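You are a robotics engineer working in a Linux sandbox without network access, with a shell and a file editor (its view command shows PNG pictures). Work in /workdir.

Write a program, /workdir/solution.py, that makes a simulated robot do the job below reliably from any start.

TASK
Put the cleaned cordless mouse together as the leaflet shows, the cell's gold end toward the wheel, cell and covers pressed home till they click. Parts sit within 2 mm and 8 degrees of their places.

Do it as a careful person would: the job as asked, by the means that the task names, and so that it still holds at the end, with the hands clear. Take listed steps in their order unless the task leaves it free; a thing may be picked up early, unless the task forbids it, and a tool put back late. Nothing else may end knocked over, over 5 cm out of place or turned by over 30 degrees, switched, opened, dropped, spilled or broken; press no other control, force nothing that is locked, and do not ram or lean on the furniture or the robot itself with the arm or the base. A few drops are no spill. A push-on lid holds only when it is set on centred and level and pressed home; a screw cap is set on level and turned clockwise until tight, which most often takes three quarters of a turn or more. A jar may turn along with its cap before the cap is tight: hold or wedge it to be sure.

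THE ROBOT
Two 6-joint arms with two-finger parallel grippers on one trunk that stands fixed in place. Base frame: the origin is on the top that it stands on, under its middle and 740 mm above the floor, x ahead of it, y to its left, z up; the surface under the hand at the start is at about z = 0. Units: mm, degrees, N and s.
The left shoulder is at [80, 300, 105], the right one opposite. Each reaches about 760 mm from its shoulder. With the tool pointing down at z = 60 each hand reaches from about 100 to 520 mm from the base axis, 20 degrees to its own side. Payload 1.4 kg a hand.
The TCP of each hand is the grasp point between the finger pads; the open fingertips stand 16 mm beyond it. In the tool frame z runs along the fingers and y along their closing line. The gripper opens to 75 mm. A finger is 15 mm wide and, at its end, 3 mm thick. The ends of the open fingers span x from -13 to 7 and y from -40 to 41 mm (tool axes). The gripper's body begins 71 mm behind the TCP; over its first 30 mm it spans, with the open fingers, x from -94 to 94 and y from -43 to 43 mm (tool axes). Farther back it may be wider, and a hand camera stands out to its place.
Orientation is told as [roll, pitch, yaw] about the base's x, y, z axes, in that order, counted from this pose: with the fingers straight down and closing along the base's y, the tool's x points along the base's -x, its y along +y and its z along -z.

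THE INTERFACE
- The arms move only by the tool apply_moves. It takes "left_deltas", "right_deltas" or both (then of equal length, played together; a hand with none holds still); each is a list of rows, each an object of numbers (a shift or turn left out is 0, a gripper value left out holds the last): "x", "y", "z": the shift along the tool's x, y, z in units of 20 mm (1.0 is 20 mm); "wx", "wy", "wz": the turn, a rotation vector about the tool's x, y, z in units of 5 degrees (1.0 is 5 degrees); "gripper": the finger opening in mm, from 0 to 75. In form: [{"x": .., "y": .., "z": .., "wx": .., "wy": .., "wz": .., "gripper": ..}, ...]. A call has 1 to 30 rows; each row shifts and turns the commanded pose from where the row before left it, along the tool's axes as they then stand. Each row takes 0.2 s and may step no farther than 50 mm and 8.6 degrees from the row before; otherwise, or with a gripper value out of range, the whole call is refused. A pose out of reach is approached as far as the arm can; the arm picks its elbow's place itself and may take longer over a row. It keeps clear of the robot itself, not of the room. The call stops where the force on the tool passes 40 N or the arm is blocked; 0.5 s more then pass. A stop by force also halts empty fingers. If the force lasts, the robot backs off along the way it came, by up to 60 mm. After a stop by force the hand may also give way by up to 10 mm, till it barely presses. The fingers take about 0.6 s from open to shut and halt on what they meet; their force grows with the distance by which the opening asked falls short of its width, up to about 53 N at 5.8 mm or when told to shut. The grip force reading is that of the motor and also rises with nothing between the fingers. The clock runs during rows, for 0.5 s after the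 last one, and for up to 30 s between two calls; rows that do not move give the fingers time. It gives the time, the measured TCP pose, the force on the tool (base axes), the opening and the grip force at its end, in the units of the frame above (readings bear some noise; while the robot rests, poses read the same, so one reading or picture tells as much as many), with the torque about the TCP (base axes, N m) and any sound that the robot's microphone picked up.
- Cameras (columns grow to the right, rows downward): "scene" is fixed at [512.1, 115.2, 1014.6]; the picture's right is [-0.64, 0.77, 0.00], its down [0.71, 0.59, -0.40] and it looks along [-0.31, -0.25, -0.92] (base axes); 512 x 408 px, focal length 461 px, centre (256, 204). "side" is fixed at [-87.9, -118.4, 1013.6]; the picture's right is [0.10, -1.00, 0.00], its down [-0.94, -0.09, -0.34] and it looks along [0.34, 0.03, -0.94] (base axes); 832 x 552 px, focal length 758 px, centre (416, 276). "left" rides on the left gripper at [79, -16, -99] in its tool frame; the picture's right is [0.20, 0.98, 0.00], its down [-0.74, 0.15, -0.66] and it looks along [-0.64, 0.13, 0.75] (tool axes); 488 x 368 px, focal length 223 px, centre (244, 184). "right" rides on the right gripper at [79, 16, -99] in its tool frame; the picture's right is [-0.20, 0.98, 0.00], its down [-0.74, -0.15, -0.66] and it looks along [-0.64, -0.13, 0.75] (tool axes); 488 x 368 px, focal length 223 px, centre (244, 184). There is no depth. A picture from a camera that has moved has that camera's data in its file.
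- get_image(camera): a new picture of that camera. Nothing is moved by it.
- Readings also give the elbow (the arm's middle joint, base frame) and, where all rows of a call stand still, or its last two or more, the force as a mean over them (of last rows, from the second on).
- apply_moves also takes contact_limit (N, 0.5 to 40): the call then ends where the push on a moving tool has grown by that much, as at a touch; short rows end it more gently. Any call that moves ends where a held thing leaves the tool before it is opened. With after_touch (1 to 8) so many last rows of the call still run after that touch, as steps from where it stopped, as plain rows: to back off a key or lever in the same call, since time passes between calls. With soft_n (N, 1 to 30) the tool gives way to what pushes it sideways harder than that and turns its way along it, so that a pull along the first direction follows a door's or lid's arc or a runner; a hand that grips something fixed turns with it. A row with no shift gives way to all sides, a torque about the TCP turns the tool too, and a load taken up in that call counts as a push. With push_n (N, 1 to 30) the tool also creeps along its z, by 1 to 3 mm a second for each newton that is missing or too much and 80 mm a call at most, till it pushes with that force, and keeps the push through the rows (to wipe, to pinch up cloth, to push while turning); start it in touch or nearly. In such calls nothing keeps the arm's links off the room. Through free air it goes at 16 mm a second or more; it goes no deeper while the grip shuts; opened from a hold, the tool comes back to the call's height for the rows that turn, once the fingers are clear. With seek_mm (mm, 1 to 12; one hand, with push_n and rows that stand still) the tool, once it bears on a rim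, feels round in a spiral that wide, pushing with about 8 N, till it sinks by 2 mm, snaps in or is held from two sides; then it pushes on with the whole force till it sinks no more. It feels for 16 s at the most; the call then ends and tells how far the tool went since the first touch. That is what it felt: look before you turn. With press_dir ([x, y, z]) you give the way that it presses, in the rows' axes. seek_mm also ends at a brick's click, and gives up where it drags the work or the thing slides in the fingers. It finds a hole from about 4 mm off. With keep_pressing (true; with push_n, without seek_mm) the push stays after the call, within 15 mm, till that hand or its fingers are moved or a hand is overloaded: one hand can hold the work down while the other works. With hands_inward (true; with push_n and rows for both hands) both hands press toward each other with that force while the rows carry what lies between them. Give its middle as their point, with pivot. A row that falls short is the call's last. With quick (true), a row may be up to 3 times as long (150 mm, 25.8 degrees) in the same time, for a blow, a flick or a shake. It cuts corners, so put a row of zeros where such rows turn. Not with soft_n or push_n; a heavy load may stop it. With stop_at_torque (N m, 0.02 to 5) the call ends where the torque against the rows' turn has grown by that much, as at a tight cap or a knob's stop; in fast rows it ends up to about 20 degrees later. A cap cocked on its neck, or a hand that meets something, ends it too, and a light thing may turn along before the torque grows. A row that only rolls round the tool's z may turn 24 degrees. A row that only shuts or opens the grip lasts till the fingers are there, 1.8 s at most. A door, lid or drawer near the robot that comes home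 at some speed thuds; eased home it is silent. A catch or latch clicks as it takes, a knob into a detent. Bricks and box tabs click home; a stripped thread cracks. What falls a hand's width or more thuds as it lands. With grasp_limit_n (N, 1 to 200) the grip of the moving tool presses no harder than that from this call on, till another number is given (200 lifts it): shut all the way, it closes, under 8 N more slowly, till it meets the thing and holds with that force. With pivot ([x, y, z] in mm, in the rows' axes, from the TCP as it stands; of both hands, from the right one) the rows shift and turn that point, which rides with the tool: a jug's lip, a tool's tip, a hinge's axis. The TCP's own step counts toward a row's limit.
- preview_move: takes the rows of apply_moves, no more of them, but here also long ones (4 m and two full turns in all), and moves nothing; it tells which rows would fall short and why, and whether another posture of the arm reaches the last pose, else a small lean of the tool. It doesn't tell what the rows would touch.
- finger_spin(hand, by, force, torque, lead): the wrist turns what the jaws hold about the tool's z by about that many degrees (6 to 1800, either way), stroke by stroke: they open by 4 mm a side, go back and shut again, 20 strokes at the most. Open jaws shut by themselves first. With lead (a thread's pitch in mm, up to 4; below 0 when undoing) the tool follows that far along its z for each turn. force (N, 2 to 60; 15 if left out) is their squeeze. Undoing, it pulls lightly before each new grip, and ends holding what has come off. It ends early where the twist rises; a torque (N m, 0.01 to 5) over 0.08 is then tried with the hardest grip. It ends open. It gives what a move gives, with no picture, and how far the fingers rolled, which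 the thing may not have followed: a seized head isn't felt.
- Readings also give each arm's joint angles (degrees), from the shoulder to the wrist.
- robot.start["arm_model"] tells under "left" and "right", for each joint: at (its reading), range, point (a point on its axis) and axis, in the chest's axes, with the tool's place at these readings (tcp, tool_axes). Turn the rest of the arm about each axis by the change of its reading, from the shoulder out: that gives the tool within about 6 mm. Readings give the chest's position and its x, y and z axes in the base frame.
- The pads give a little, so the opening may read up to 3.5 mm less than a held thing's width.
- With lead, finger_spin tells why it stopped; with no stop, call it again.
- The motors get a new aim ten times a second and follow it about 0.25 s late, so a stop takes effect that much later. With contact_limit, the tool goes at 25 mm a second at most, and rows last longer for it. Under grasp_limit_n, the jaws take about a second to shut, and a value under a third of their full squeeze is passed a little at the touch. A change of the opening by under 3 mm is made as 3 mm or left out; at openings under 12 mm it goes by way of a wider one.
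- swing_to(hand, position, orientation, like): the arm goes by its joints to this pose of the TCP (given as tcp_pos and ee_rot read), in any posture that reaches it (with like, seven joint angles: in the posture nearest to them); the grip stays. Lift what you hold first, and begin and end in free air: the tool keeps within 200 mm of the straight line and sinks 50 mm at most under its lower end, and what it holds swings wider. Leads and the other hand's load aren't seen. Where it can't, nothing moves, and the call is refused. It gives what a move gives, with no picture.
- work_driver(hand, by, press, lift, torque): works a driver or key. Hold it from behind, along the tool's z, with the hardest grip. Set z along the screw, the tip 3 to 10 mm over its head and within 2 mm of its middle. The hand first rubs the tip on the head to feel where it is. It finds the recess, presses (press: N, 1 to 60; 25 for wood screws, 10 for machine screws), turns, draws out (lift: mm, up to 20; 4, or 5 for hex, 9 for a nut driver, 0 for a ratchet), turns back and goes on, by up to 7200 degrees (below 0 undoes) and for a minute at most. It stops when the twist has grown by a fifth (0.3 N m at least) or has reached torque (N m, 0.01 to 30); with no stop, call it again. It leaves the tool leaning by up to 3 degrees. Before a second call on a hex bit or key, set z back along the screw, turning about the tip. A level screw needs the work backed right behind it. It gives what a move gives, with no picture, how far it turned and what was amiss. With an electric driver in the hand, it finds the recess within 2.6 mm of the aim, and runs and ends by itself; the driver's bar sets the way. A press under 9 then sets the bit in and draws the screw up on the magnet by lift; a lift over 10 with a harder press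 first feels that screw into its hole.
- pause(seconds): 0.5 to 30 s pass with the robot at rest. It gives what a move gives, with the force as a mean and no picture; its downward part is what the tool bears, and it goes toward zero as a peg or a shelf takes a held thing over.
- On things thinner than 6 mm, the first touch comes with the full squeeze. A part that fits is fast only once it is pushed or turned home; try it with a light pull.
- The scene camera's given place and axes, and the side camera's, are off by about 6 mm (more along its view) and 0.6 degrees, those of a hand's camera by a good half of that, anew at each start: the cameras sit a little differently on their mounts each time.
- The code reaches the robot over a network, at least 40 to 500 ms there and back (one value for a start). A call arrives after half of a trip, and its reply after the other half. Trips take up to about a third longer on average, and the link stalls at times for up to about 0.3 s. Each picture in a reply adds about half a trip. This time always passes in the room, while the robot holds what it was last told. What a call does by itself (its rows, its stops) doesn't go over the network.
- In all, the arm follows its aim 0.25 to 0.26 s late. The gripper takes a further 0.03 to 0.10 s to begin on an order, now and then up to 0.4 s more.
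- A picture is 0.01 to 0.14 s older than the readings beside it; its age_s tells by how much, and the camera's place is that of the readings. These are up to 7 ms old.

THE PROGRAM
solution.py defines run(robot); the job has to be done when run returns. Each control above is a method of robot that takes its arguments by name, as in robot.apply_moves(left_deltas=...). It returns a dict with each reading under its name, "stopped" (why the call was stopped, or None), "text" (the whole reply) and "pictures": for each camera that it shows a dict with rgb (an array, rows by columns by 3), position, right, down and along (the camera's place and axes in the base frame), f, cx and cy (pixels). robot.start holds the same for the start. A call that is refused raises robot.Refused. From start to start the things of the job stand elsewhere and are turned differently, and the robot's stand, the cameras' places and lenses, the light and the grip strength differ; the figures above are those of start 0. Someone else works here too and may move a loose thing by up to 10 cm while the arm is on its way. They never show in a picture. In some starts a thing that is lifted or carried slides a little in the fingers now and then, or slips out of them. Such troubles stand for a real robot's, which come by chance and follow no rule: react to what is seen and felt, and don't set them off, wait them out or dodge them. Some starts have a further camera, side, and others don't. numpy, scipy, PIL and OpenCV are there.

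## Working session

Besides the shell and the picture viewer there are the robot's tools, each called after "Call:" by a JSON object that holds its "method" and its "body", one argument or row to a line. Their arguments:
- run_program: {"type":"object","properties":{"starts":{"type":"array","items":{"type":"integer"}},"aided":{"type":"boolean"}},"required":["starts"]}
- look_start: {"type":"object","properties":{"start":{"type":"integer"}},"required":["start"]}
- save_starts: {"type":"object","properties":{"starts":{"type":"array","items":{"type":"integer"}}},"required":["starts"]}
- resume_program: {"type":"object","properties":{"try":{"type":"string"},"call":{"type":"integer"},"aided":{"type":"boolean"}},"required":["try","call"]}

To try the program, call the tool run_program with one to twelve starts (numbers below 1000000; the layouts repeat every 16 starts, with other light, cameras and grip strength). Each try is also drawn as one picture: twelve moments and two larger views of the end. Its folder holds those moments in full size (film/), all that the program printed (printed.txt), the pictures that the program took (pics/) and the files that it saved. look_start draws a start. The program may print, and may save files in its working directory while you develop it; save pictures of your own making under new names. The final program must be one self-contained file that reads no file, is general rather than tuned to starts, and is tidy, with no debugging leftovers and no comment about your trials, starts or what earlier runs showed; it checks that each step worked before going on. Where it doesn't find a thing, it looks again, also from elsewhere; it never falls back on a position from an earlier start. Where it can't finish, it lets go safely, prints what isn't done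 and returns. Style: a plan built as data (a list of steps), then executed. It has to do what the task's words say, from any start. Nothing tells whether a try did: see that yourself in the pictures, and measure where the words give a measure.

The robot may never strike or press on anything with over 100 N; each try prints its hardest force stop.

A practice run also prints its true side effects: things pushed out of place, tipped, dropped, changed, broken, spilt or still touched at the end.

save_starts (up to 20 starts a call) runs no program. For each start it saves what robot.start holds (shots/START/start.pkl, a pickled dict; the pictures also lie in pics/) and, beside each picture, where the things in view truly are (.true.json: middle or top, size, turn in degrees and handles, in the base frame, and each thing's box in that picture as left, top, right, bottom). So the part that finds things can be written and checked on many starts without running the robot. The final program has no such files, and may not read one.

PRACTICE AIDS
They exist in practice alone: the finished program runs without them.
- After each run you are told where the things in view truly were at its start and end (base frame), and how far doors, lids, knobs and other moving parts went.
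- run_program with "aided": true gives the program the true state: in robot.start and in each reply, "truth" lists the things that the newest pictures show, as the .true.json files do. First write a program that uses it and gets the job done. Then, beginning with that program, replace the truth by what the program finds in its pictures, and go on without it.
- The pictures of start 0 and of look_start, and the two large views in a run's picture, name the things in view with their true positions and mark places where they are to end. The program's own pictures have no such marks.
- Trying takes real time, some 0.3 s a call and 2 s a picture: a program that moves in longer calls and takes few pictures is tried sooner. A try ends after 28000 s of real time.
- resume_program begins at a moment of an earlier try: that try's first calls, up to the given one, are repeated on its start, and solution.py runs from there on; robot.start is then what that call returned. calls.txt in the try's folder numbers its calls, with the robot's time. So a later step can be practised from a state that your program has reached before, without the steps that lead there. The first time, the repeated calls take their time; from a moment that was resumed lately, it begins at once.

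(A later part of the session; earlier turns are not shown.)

View /workdir/w/scenes.png

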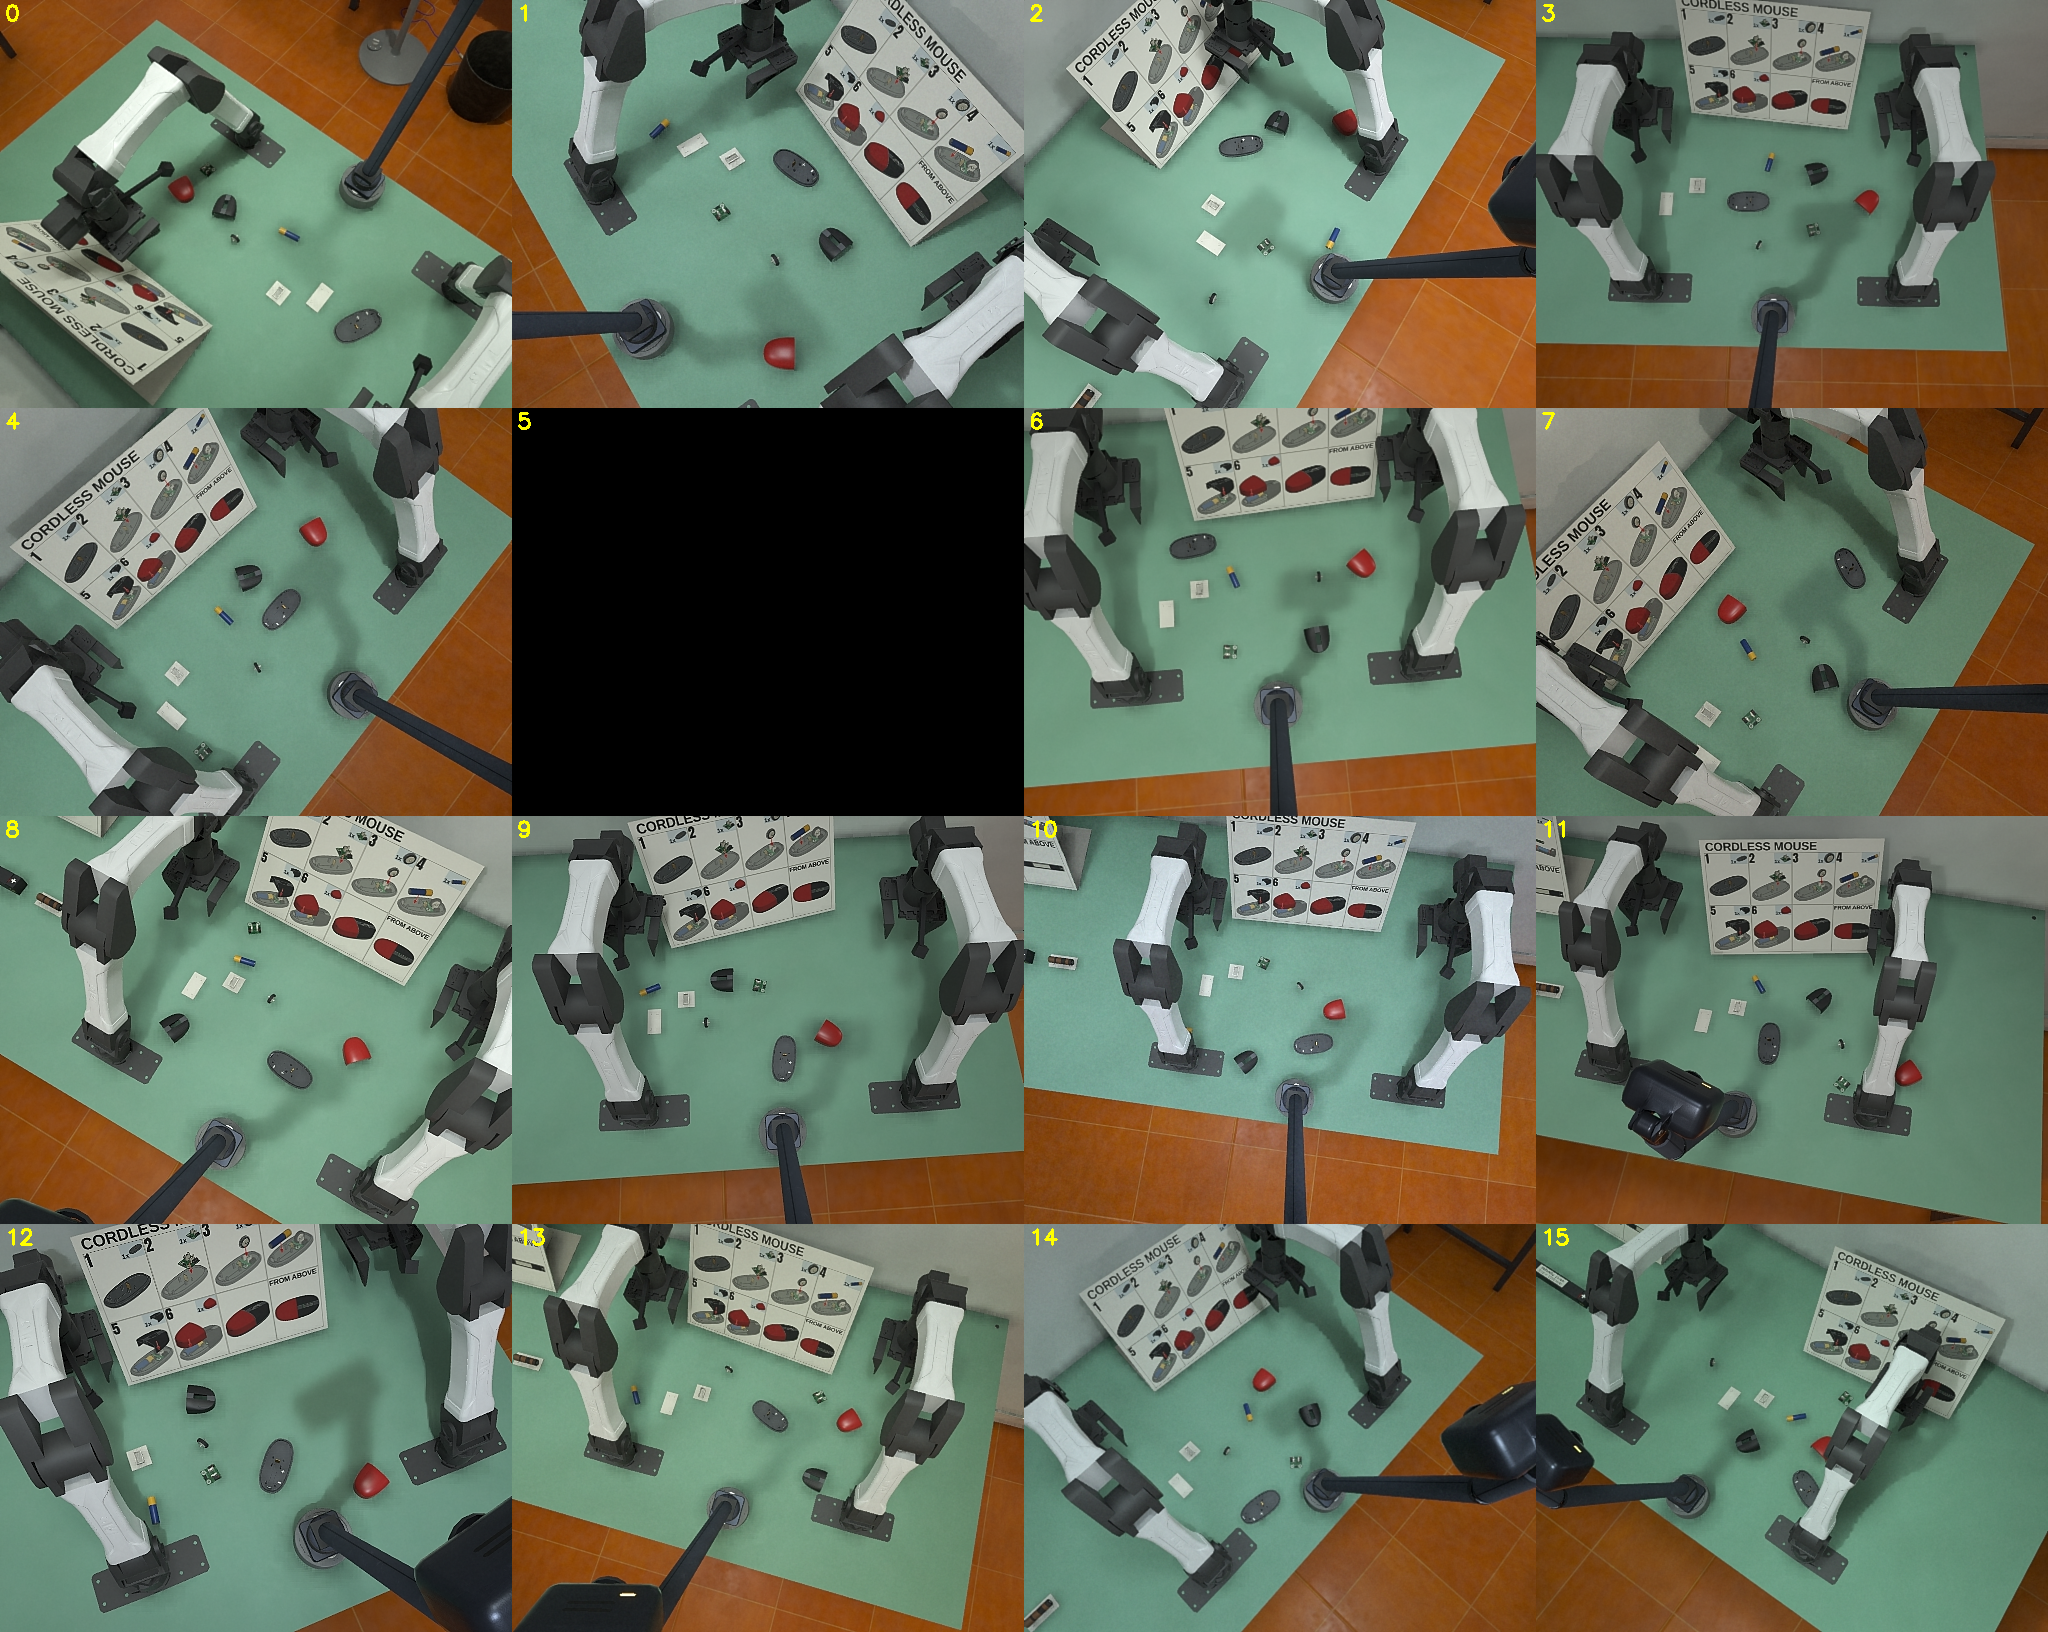

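```bash
cd /workdir; python3 -c "
import cv2,numpy as np,os
ims=[]
for s in range(16):
    f=f'shots/{s}/pics/000_side.png'
    im=cv2.imread(f) if os.path.exists(f) else np.zeros((408,512,3),np.uint8)
    im=cv2.resize(im,(555,368),interpolation=cv2.INTER_AREA); cv2.putText(im,str(s),(5,20),0,0.7,(0,255,255),2);ims.append(im)
cv2.imwrite('w/sides.png',np.vstack([np.hstack(ims[i*4:i*4+4]) for i in range(4)]))
"
```

```text
(no output)
```

View /workdir/w/sides.png

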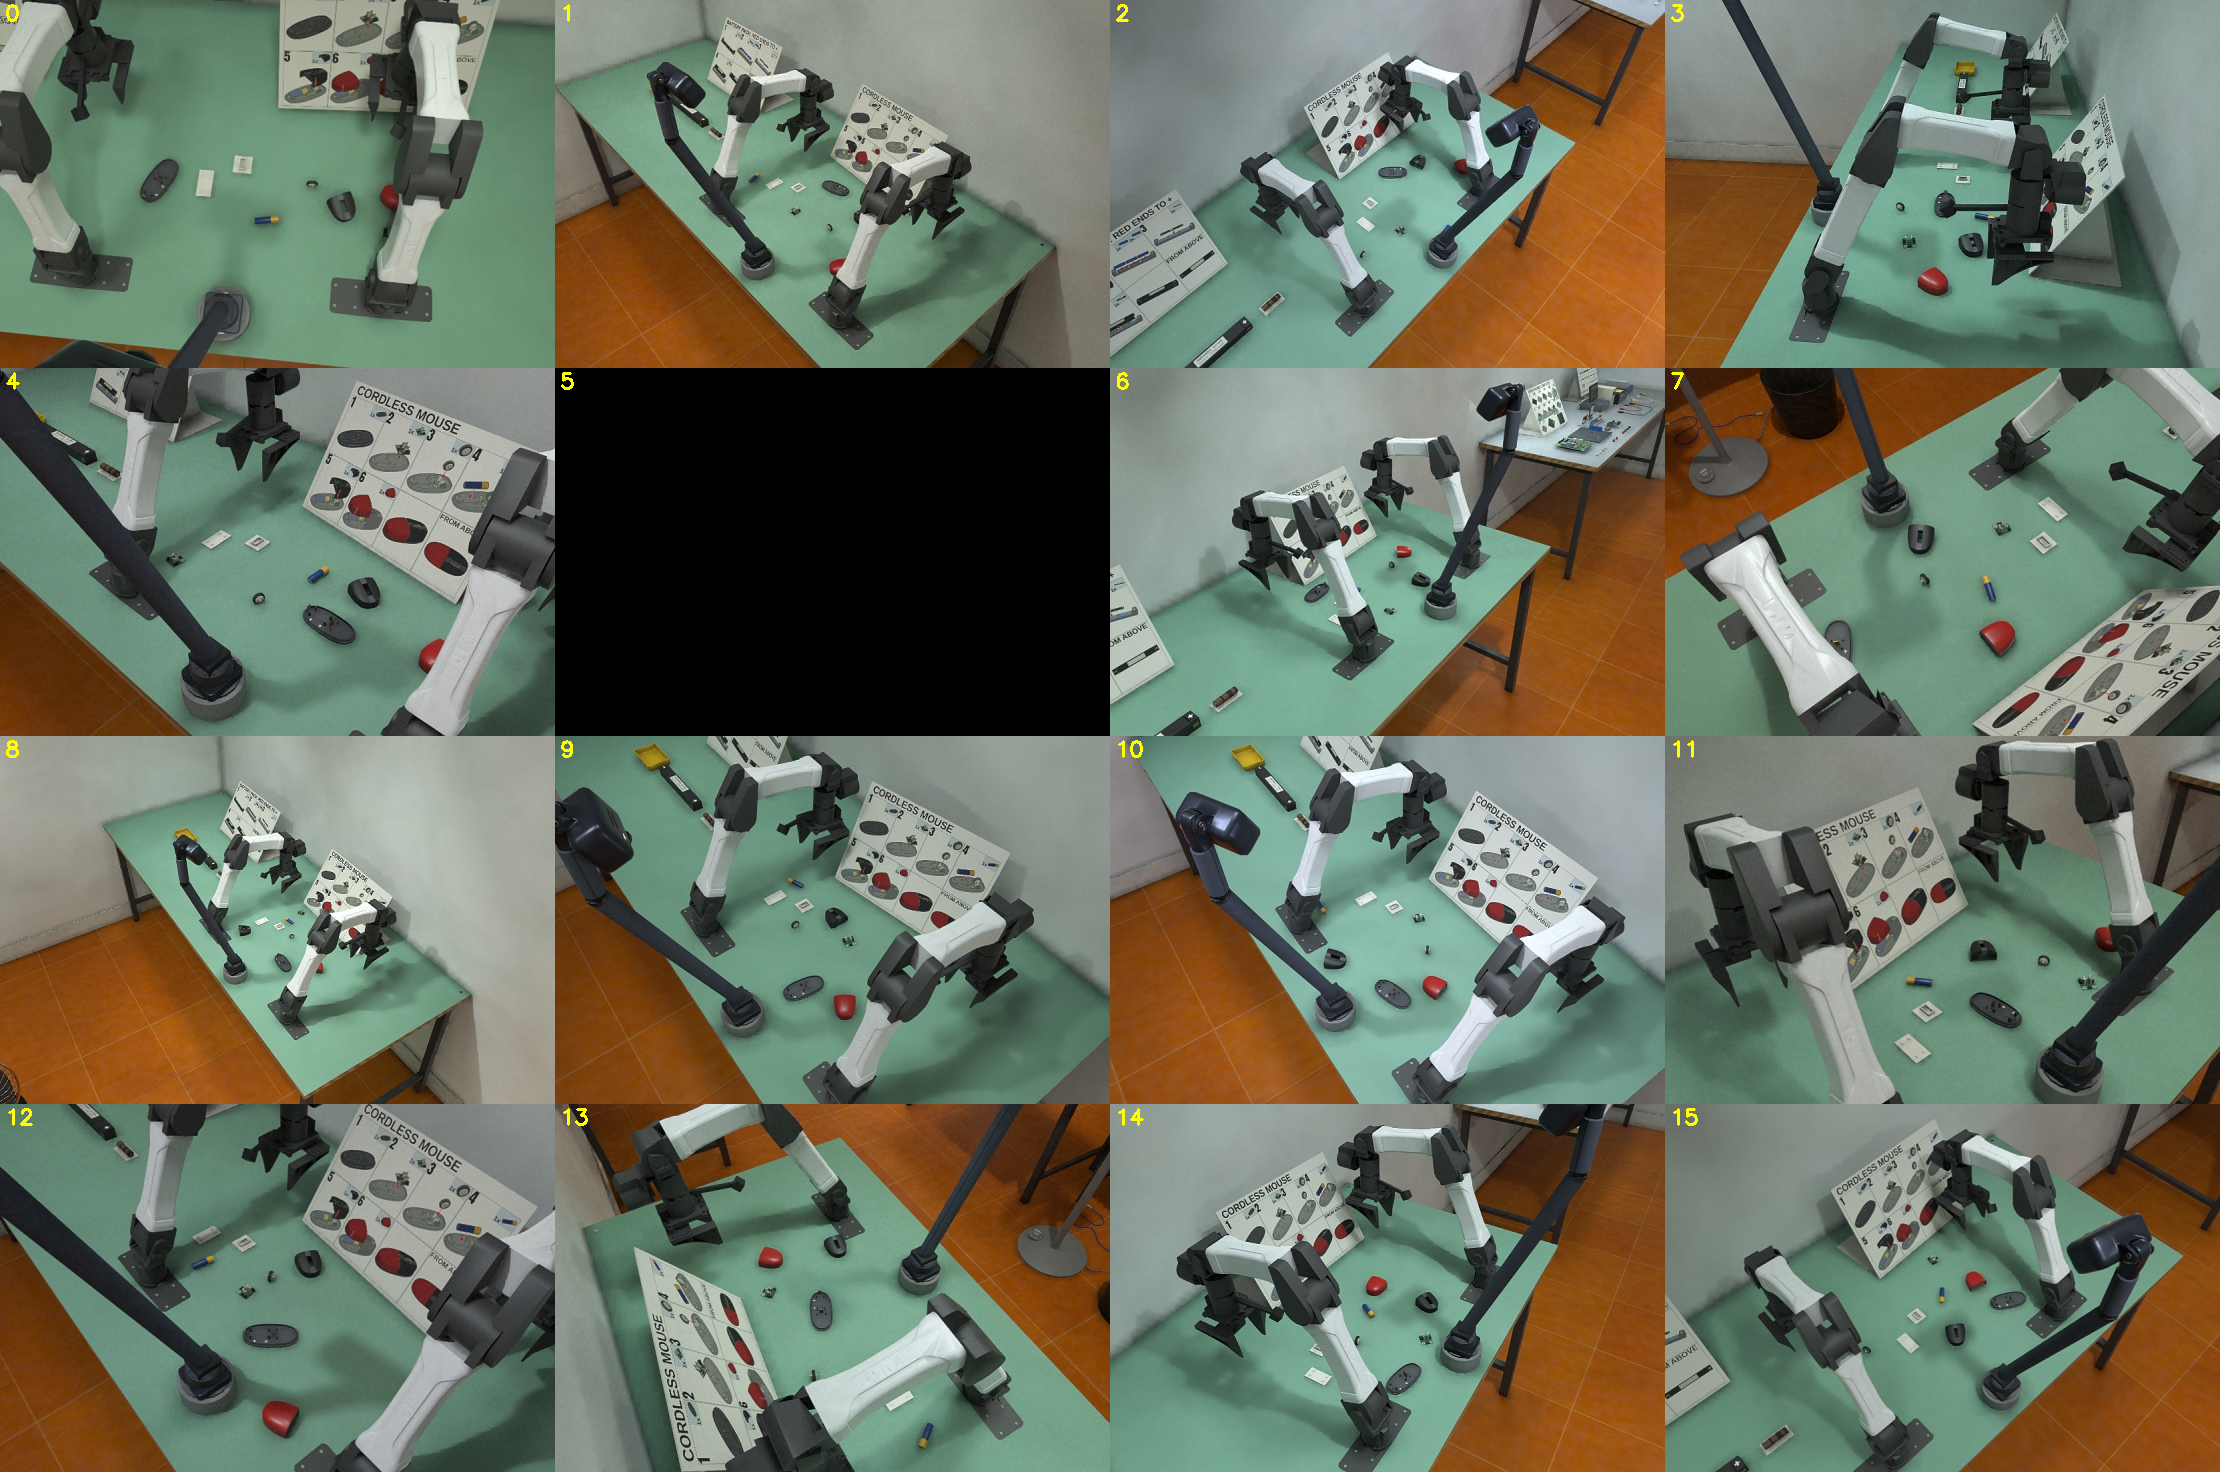

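Call:
{"method": "look_start", "body": {
  "start": 4
}}

```text
time: 0.0
left_tcp_pos: [398.2, 293.3, 113.2]
left_ee_rot: [-0.7, 0.4, 0.3]
left_force: [-0.6, -0.9, 0.4]
left_torque: [0.04, 0.01, -0.01]
left_grip_width: 75.0
left_grip_force: 0.0
left_joint angles: [0.7, 25.1, 0.0, 76.6, 78.7, 89.3, 1.0]
left_elbow: [192.0, 298.1, 343.9]
right_tcp_pos: [399.0, -293.5, 121.5]
right_ee_rot: [0.7, 0.8, -0.2]
right_force: [0.0, -0.3, -0.2]
right_torque: [-0.02, -0.05, -0.03]
right_grip_width: 75.0
right_grip_force: 0.0
right_joint angles: [0.6, 25.8, 0.0, 73.7, 81.3, 89.3, 0.8]
right_elbow: [194.8, -298.9, 342.9]
chest position: [0.1, 0.0, 104.9]
chest axes: [[1.0, 0.0, 0.0], [0.0, 1.0, 0.0], [0.0, 0.0, 1.0]]
pictures: runs/002_start4/pics/000_scene.png, runs/002_start4/pics/000_right.png, runs/002_start4/pics/000_left.png, runs/002_start4/pics/000_side.png
```

```bash
cd /workdir; python3 -c "
import cv2,numpy as np,os
im=cv2.imread('shots/12/pics/000_side.png')
cv2.imwrite('w/a.png',cv2.resize(im[0:400,440:832],None,fx=4,fy=4,interpolation=cv2.INTER_CUBIC))
"
```

```text
(no output)
```

View /workdir/runs/002_start4/pics/000_side.png

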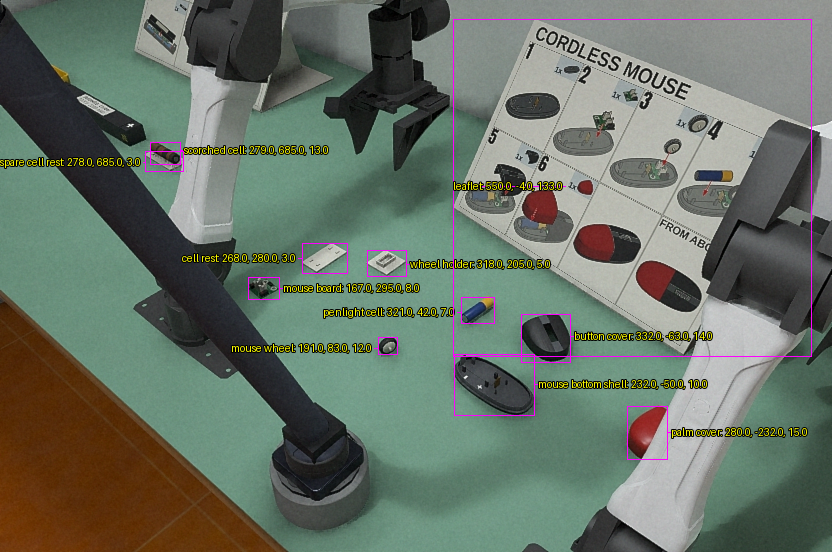

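View /workdir/w/a.png

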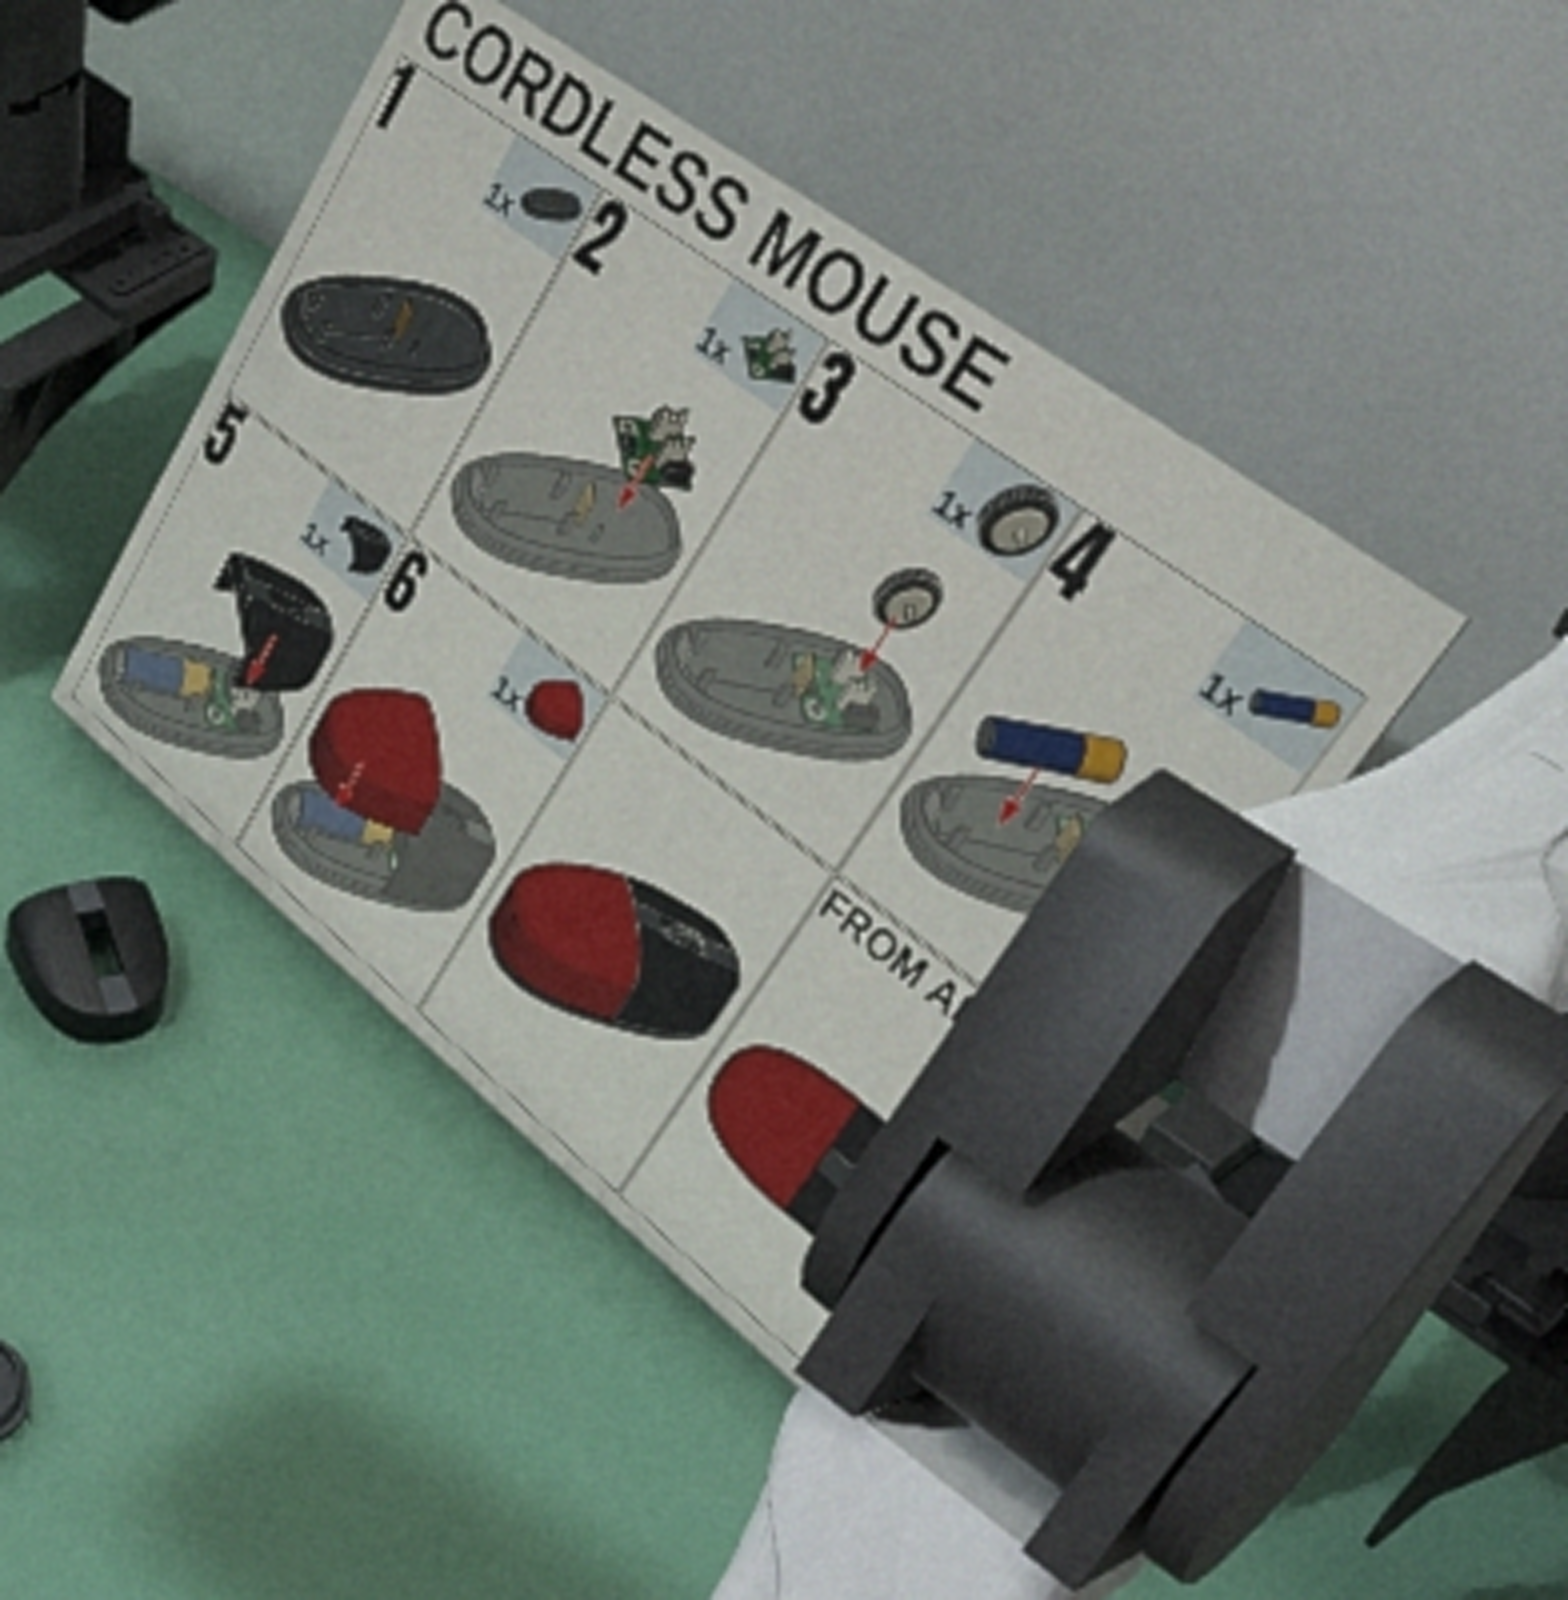

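```bash
mkdir -p /workdir/dev; cd /workdir/dev; cat > lib0.py <<'EOF'
import pickle, time
import numpy as np, cv2
from scipy.spatial.transform import Rotation as Rot
DOWN = np.diag([-1.0, 1.0, -1.0])
def rv(v): return Rot.from_rotvec(v).as_matrix()
def logr(R): return Rot.from_matrix(R).as_rotvec()
def rz(d): return rv([0,0,np.radians(d)])
def ry(d): return rv([0,np.radians(d),0])
def rx(d): return rv([np.radians(d),0,0])
def T(R=np.eye(3), p=(0,0,0)):
    M=np.eye(4); M[:3,:3]=R; M[:3,3]=p; return M
def rpy2R(r): return Rot.from_euler('xyz', r, degrees=True).as_matrix() @ DOWN
def R2rpy(R): return Rot.from_matrix(R @ DOWN).as_euler('xyz', degrees=True)
def down(p, yaw, pitch=0): return T(rz(yaw) @ ry(pitch) @ DOWN, p)
class Bot:
    def __init__(s, robot):
        s.r=robot; s.last=robot.start; s.log=[]; s.n=0
        s.cmd={h:s.pose(h) for h in('left','right')}
    def pose(s,h): return T(rpy2R(s.last[h+'_ee_rot']), s.last[h+'_tcp_pos'])
    def rows(s,A,B,step=45,ang=8,n=None):
        d=B[:3,3]-A[:3,3]; w=logr(A[:3,:3].T@B[:3,:3])
        n=n or max(1,int(np.ceil(max(np.linalg.norm(d)/step,np.degrees(np.linalg.norm(w))/ang))))
        out=[]
        for i in range(n):
            R=A[:3,:3]@rv(w*i/n); t=R.T@d/n/20; ww=np.degrees(w)/n/5
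            out.append(dict(x=t[0],y=t[1],z=t[2],wx=ww[0],wy=ww[1],wz=ww[2]))
        return [{k:float(v) for k,v in r.items()} for r in out]
    def take(s,res,tag=''):
        if 'left_tcp_pos' in res: s.last=res
        s.log.append((tag,res,{h:s.cmd[h].copy() for h in s.cmd})); return res
    def go(s,h,B,grip=None,step=45,hold=0,**kw):
        rows=s.rows(s.cmd[h],B,step)+[{} for _ in range(hold)]
        if grip is not None: rows[0]['gripper']=float(grip)
        for i in range(0,len(rows),30):
            s.cmd[h]=B
            res=s.take(s.r.apply_moves(**{h+'_deltas':rows[i:i+30]},**kw),'go '+h)
            if res['stopped']:
                print('STOP',res['stopped']); s.cmd[h]=s.pose(h); break
        return res
    def err(s,h,B=None):
        B=s.cmd[h] if B is None else B
        P=s.pose(h); return np.round(P[:3,3]-B[:3,3],1), np.round(np.degrees(logr(P[:3,:3]@B[:3,:3].T)),1)
    def pic(s,c,tag=''):
        res=s.take(s.r.get_image(camera=c),'pic '+c+' '+tag); return res['pictures'][c]
    def save(s): pickle.dump(s.log,open('log.pkl','wb'))
EOF
cat > e1.py <<'EOF'
def run(robot):
    b=Bot(robot)
    print([a for a in dir(robot) if not a.startswith('_')])
    print(robot.start.get('truth'))
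    t0=time.time()
    r=b.go('left',down([330,300,220],0))
    print('t',time.time()-t0); print({k:v for k,v in r.items() if k not in('pictures',)}); print(r['pictures'].keys()); print(b.err('left'))
    t0=time.time()
    r=robot.get_image(camera='left'); print('t',time.time()-t0); print({k:v for k,v in r.items() if k not in('pictures',)}); print({k:v for k,v in r['pictures']['left'].items() if k!='rgb'})
    r=robot.preview_move(left_deltas=[{'y':-15,'z':5},{'wz':-30},{'wz':-10}]); print(r)
    r=b.go('right',down([300,-350,220],0)); print(b.err('right'))
    b.pic('scene')
    for y in (120,0,-120):
        for z,x in ((230,400),(140,380)):
            r=b.go('left',down([x,y,z],-30,-25)); print(b.err('left'), r['left_joint angles'])
            b.pic('left')
    b.go('left',down([300,0,150],-45))
    for p in ([232,-50,60],[191,83,60],[321,42,60],[332,-63,70],[200,280,60]):
        b.go('left',down(p,-45)); print(b.err('left'), b.last['left_joint angles'], b.last['left_force'])
        b.pic('left')
    b.save()
EOF
cat lib0.py e1.py > ../solution.py
```

```text
(no output)
```

Call:
{"method": "run_program", "body": {
  "starts": [4],
  "aided": true
}}

```text
start 4: the program ran to its end; ended at 30 s after 28 calls; force stops 0; side effects: none; picture: runs/003_start4/film.png
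truly, at the start (base frame, mm): mouse bottom shell middle [232.0, -50.0, 10.0], turned 178.0 degrees; mouse board middle [167.0, 295.0, 8.0], turned 85.0 degrees; mouse wheel middle [191.0, 83.0, 12.0], turned 69.0 degrees; penlight cell middle [321.0, 42.0, 7.0], turned -95.0 degrees; button cover middle [332.0, -63.0, 14.0], turned 149.0 degrees; palm cover middle [280.0, -232.0, 15.0], turned -111.0 degrees; wheel holder middle [318.0, 205.0, 5.0], turned -90.0 degrees; cell rest middle [268.0, 280.0, 3.0], turned -90.0 degrees; leaflet middle [550.0, -4.0, 133.0], turned -98.0 degrees; scorched cell middle [279.0, 685.0, 13.0], turned -90.0 degrees; spare cell rest middle [278.0, 685.0, 3.0], turned -90.0 degrees
truly, at the end (base frame, mm): mouse bottom shell middle [232.0, -50.0, 10.0], turned 178.0 degrees; mouse board middle [167.0, 295.0, 8.0], turned 85.0 degrees; mouse wheel middle [191.0, 83.0, 12.0], turned 69.0 degrees; penlight cell middle [321.0, 42.0, 7.0], turned -95.0 degrees; button cover middle [331.0, -60.0, 14.0], turned 149.0 degrees; palm cover middle [280.0, -232.0, 15.0], turned -111.0 degrees; wheel holder middle [316.0, 229.0, 5.0], turned -97.0 degrees; cell rest middle [268.0, 280.0, 3.0], turned -90.0 degrees; leaflet middle [550.0, -4.0, 133.0], turned -98.0 degrees; scorched cell middle [279.0, 685.0, 13.0], turned -90.0 degrees; spare cell rest middle [278.0, 685.0, 3.0], turned -90.0 degrees
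 {'name': 'mouse wheel', 'centre': [191.0, 83.0, 12.0], 'size': [17.0, 24.0, 24.0], 'yaw': 69.0, 'tilt': 0, 'foot_top_z': [0.0, 24.0]}, {'name': 'penlight cell', 'centre': [321.0, 42.0, 7.0], 'size': [14.0, 50.0, 14.0], 'yaw': -95.0, 'tilt': 0, 'foot_top_z': [0.0, 14.0]}, {'name': 'button cover', 'centre': [332.0, -63.0, 14.0], 'size': [54.0, 54.0, 29.0], 'yaw': 149.0, 'tilt': 0, 'foot_top_z': [0.0, 29.0]}, {'name': 'palm cover', 'centre': [280.0, -232.0, 15.0], 'size': [54.0, 54.0, 29.0], 'yaw': -111.0, 'tilt': 0, 'foot_top_z': [0.0, 29.0]}, {'name': 'cell rest', 'centre': [268.0, 280.0, 3.0], 'size': [32.0, 60.0, 6.0], 'yaw': -90.0, 'tilt': 0, 'foot_top_z': [0.0, 6.0]}, {'name': 'wheel holder', 'centre': [318.0, 205.0, 5.0], 'size': [40.0, 40.0, 10.0], 'yaw': -90.0, 'tilt': 0, 'foot_top_z': [0.0, 10.0]}, {'name': 'leaflet', 'centre': [550.0, -4.0, 133.0], 'size': [420.0, 193.0, 265.0], 'yaw': -98.0, 'tilt': 0, 'foot_top_z': [0.0, 265.0]}, {'name': 'scorched cell', 'centre': [279.0, 685.0, 13.0], 'size': [64.0, 18.0, 18.0], 'yaw': -90.0, 'tilt': 4, 'foot_top_z': [3.0, 23.0]}, {'name': 'spare cell rest', 'centre': [278.0, 685.0, 3.0], 'size': [76.0, 36.0, 7.0], 'yaw': -90.0, 'tilt': 0, 'foot_top_z': [0.0, 7.0]}], 'pictures': {}}
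(array([ 55.3,  30.3, -50. ]), array([ 0.5, -1.3, -0.8]))
(array([ 21.2,   4.6, -55.3]), array([0.5, 2.1, 1.7])) [25.5, 18.3, 0.0, 72.3, 66.5, 88.3, -2.4]
(array([ 24.8,   4.7, -62.2]), array([1.4, 3.4, 0.4])) [26.6, 15.8, 0.0, 97.4, 45.6, 88.4, -2.6]
(array([ 40.3,  -8.6, -39.8]), array([-3.4, -3.1, -1.1])) [39.3, 37.7, 0.0, 41.0, 72.0, 92.7, 7.7]
(array([ 25.8,   4.8, -66.5]), array([ 2.2,  3.5, -0.3])) [41.0, 31.8, 0.0, 75.5, 52.2, 93.9, 9.9]
(array([ 27.6,  43. , -77.9]), array([-2.9, -1.9, -0.7])) [46.4, 54.8, 0.0, 18.5, 79.2, 96.0, 14.6]
(array([  16.4,   60.6, -112.9]), array([ 3.1,  3.7, -0.4])) [47.7, 43.8, 0.0, 66.3, 50.9, 96.6, 16.1]
(array([ 56.4,  80.6, -39.4]), array([ 4.1, -4.9, -1.4])) [52.0, 30.8, 0.0, 89.4, 59.9, 96.4, 5.7] [10.1, 8.1, 25.5]
(array([ 90.8, -33.2, -46.6]), array([-16.8, -16.5,  -1.5])) [48.7, 7.4, 0.0, 123.6, 25.4, 91.0, 2.0] [0.7, -7.2, 19.4]
(array([-21.6,   3. , -37.3]), array([-9.8,  7.3,  3.1])) [41.2, 28.6, 0.0, 92.7, 57.4, 77.8, -0.6] [-11.5, -8.4, 26.4]
(array([-32.7,  95.8, -50.5]), array([10.5, 12.5,  2.6])) [46.6, 48.7, 0.0, 64.4, 83.0, 87.8, 3.9] [-10.6, 7.1, 12.0]
(array([116.4, -38.7, -52.1]), array([-23.6, -19.9,  -1.1])) [5.0, -8.3, 0.0, 141.8, 23.8, 68.5, -36.8] [5.6, -15.6, 16.4]
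```

```bash
cd /workdir/runs/003_start4; ls . pics film; cat calls.txt; python3 - <<'EOF'
import re
t=open('printed.txt').read()
t=re.sub(r"'truth': \[.*?\}\]", "TRUTH", t)
print(t[:200]); print(t[t.find('\nt '):][:6000])
EOF
```

```text
.:
calls.txt
film
film.png
log.pkl
pics
printed.txt
solution.py

film:
00_0s.png
01_4s.png
02_4s.png
03_10s.png
04_10s.png
05_16s.png
06_16s.png
07_22s.png
08_22s.png
09_30s.png
10_30s.png
11_30s.png

pics:
000_left.json
000_left.png
000_right.json
000_right.png
000_scene.json
000_scene.png
000_side.json
000_side.png
002_left.json
002_left.png
005_scene.json
005_scene.png
007_left.json
007_left.png
009_left.json
009_left.png
012_left.json
012_left.png
014_left.json
014_left.png
016_left.json
016_left.png
019_left.json
019_left.png
022_left.json
022_left.png
025_left.json
025_left.png
027_left.json
027_left.png
029_left.json
029_left.png
032_left.json
032_left.png
1 1.1 s apply_moves
2 1.5 s get_image
3 2.0 s preview_move
4 3.5 s apply_moves
5 3.9 s get_image
6 6.0 s apply_moves
7 6.3 s get_image
8 8.0 s apply_moves
9 8.3 s get_image
10 10.2 s apply_moves
11 10.6 s get_image
12 12.2 s apply_moves
13 12.6 s get_image
14 14.3 s apply_moves
15 14.7 s get_image
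16 16.3 s apply_moves
17 16.7 s get_image
18 18.5 s apply_moves
19 20.0 s apply_moves
20 20.4 s get_image
21 22.2 s apply_moves
22 22.6 s get_image
23 24.4 s apply_moves
24 24.8 s get_image
25 26.5 s apply_moves
26 26.9 s get_image
27 29.7 s apply_moves
28 30.1 s get_image
['Refused', 'start']
[{'name': 'mouse bottom shell', 'centre': [232.0, -50.0, 10.0], 'size': [54.0, 108.0, 19.0], 'yaw': 178.0, 'tilt': 0, 'foot_top_z': [0.0, 19.0]}, {'name': 'mouse board', 'centre':

t 0.8049745559692383
{'stopped': None, 'text': "time: 1.1\nleft_tcp_pos: [366.2, 294.2, 160.9]\nleft_ee_rot: [-0.6, 0.2, 0.4]\nleft_force: [-1.0, -0.5, -0.9]\nleft_torque: [-0.03, -0.03, 0.04]\nleft_grip_width: 75.0\nleft_grip_force: 0.0\nleft_joint angles: [0.6, 18.3, 0.0, 75.1, 86.7, 89.4, 1.0]\nleft_elbow: [163.1, 299.0, 356.1]\nleft hand out of reach, approached as far as the arm can: row 2 (row 2: joint 4 at its end (1 is at the shoulder); short by 21.0 mm and 0.0 degrees)\nright_tcp_pos: [399.1, -293.2, 121.5]\nright_ee_rot: [0.7, 0.8, -0.2]\nright_force: [0.1, -0.6, -0.2]\nright_torque: [0.03, 0.0, -0.01]\nright_grip_width: 75.0\nright_grip_force: 0.1\nright_joint angles: [0.7, 25.9, 0.0, 73.7, 81.3, 89.3, 0.8]\nright_elbow: [195.0, -298.0, 343.0]\nleft joints allow a turn about the tool's z of: [120.0, -120.0]\nchest position: [0.1, 0.0, 104.9]\nchest axes: [[1.0, 0.0, 0.0], [0.0, 1.0, 0.0], [0.0, 0.0, 1.0]]", 'time': 1.1, 'left_tcp_pos': [366.2, 294.2, 160.9], 'left_ee_rot': [-0.6, 0.2, 0.4], 'left_force': [-1.0, -0.5, -0.9], 'left_torque': [-0.03, -0.03, 0.04], 'left_grip_width': 75.0, 'left_grip_force': 0.0, 'left_joint angles': [0.6, 18.3, 0.0, 75.1, 86.7, 89.4, 1.0], 'left_elbow': [163.1, 299.0, 356.1], 'left hand out of reach, approached as far as the arm can': 'row 2 (row 2: joint 4 at its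 end (1 is at the shoulder); short by 21.0 mm and 0.0 degrees)', 'right_tcp_pos': [399.1, -293.2, 121.5], 'right_ee_rot': [0.7, 0.8, -0.2], 'right_force': [0.1, -0.6, -0.2], 'right_torque': [0.03, 0.0, -0.01], 'right_grip_width': 75.0, 'right_grip_force': 0.1, 'right_joint angles': [0.7, 25.9, 0.0, 73.7, 81.3, 89.3, 0.8], 'right_elbow': [195.0, -298.0, 343.0], "left joints allow a turn about the tool's z of": [120.0, -120.0], 'chest position': [0.1, 0.0, 104.9], 'chest axes': [[1.0, 0.0, 0.0], [0.0, 1.0, 0.0], [0.0, 0.0, 1.0]], TRUTH}
dict_keys([])
(array([ 36.2,  -5.8, -59.1]), array([-0.6,  0.2,  0.4]))
t 0.9179117679595947
{'stopped': None, 'text': 'taken', 'taken': '', TRUTH}
{'position': array([286.7, 278.7, 262. ]), 'right': array([-0.2078,  0.9781, -0.0072]), 'down': array([0.7449, 0.1631, 0.6469]), 'along': array([ 0.6339,  0.129 , -0.7625]), 'f': 222.8, 'cx': 244.0, 'cy': 184.0, 'age_s': 0.02}
{'stopped': None, 'text': 'left hand would fall short: row 2, 3 (row 2: joint 6 at its end (1 is at the shoulder); short by 1.0 mm and 72.0 degrees; another posture of the arm reaches the last pose)', 'left hand would fall short': 'row 2, 3 (row 2: joint 6 at its end (1 is at the shoulder); short by 1.0 mm and 72.0 degrees; another posture of the arm reaches the last pose)', TRUTH, 'pictures': {}}
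(array([ 55.3,  30.3, -50. ]), array([ 0.5, -1.3, -0.8]))
(array([ 21.2,   4.6, -55.3]), array([0.5, 2.1, 1.7])) [25.5, 18.3, 0.0, 72.3, 66.5, 88.3, -2.4]
(array([ 24.8,   4.7, -62.2]), array([1.4, 3.4, 0.4])) [26.6, 15.8, 0.0, 97.4, 45.6, 88.4, -2.6]
(array([ 40.3,  -8.6, -39.8]), array([-3.4, -3.1, -1.1])) [39.3, 37.7, 0.0, 41.0, 72.0, 92.7, 7.7]
(array([ 25.8,   4.8, -66.5]), array([ 2.2,  3.5, -0.3])) [41.0, 31.8, 0.0, 75.5, 52.2, 93.9, 9.9]
(array([ 27.6,  43. , -77.9]), array([-2.9, -1.9, -0.7])) [46.4, 54.8, 0.0, 18.5, 79.2, 96.0, 14.6]
(array([  16.4,   60.6, -112.9]), array([ 3.1,  3.7, -0.4])) [47.7, 43.8, 0.0, 66.3, 50.9, 96.6, 16.1]
(array([ 56.4,  80.6, -39.4]), array([ 4.1, -4.9, -1.4])) [52.0, 30.8, 0.0, 89.4, 59.9, 96.4, 5.7] [10.1, 8.1, 25.5]
(array([ 90.8, -33.2, -46.6]), array([-16.8, -16.5,  -1.5])) [48.7, 7.4, 0.0, 123.6, 25.4, 91.0, 2.0] [0.7, -7.2, 19.4]
(array([-21.6,   3. , -37.3]), array([-9.8,  7.3,  3.1])) [41.2, 28.6, 0.0, 92.7, 57.4, 77.8, -0.6] [-11.5, -8.4, 26.4]
(array([-32.7,  95.8, -50.5]), array([10.5, 12.5,  2.6])) [46.6, 48.7, 0.0, 64.4, 83.0, 87.8, 3.9] [-10.6, 7.1, 12.0]
(array([116.4, -38.7, -52.1]), array([-23.6, -19.9,  -1.1])) [5.0, -8.3, 0.0, 141.8, 23.8, 68.5, -36.8] [5.6, -15.6, 16.4]
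```

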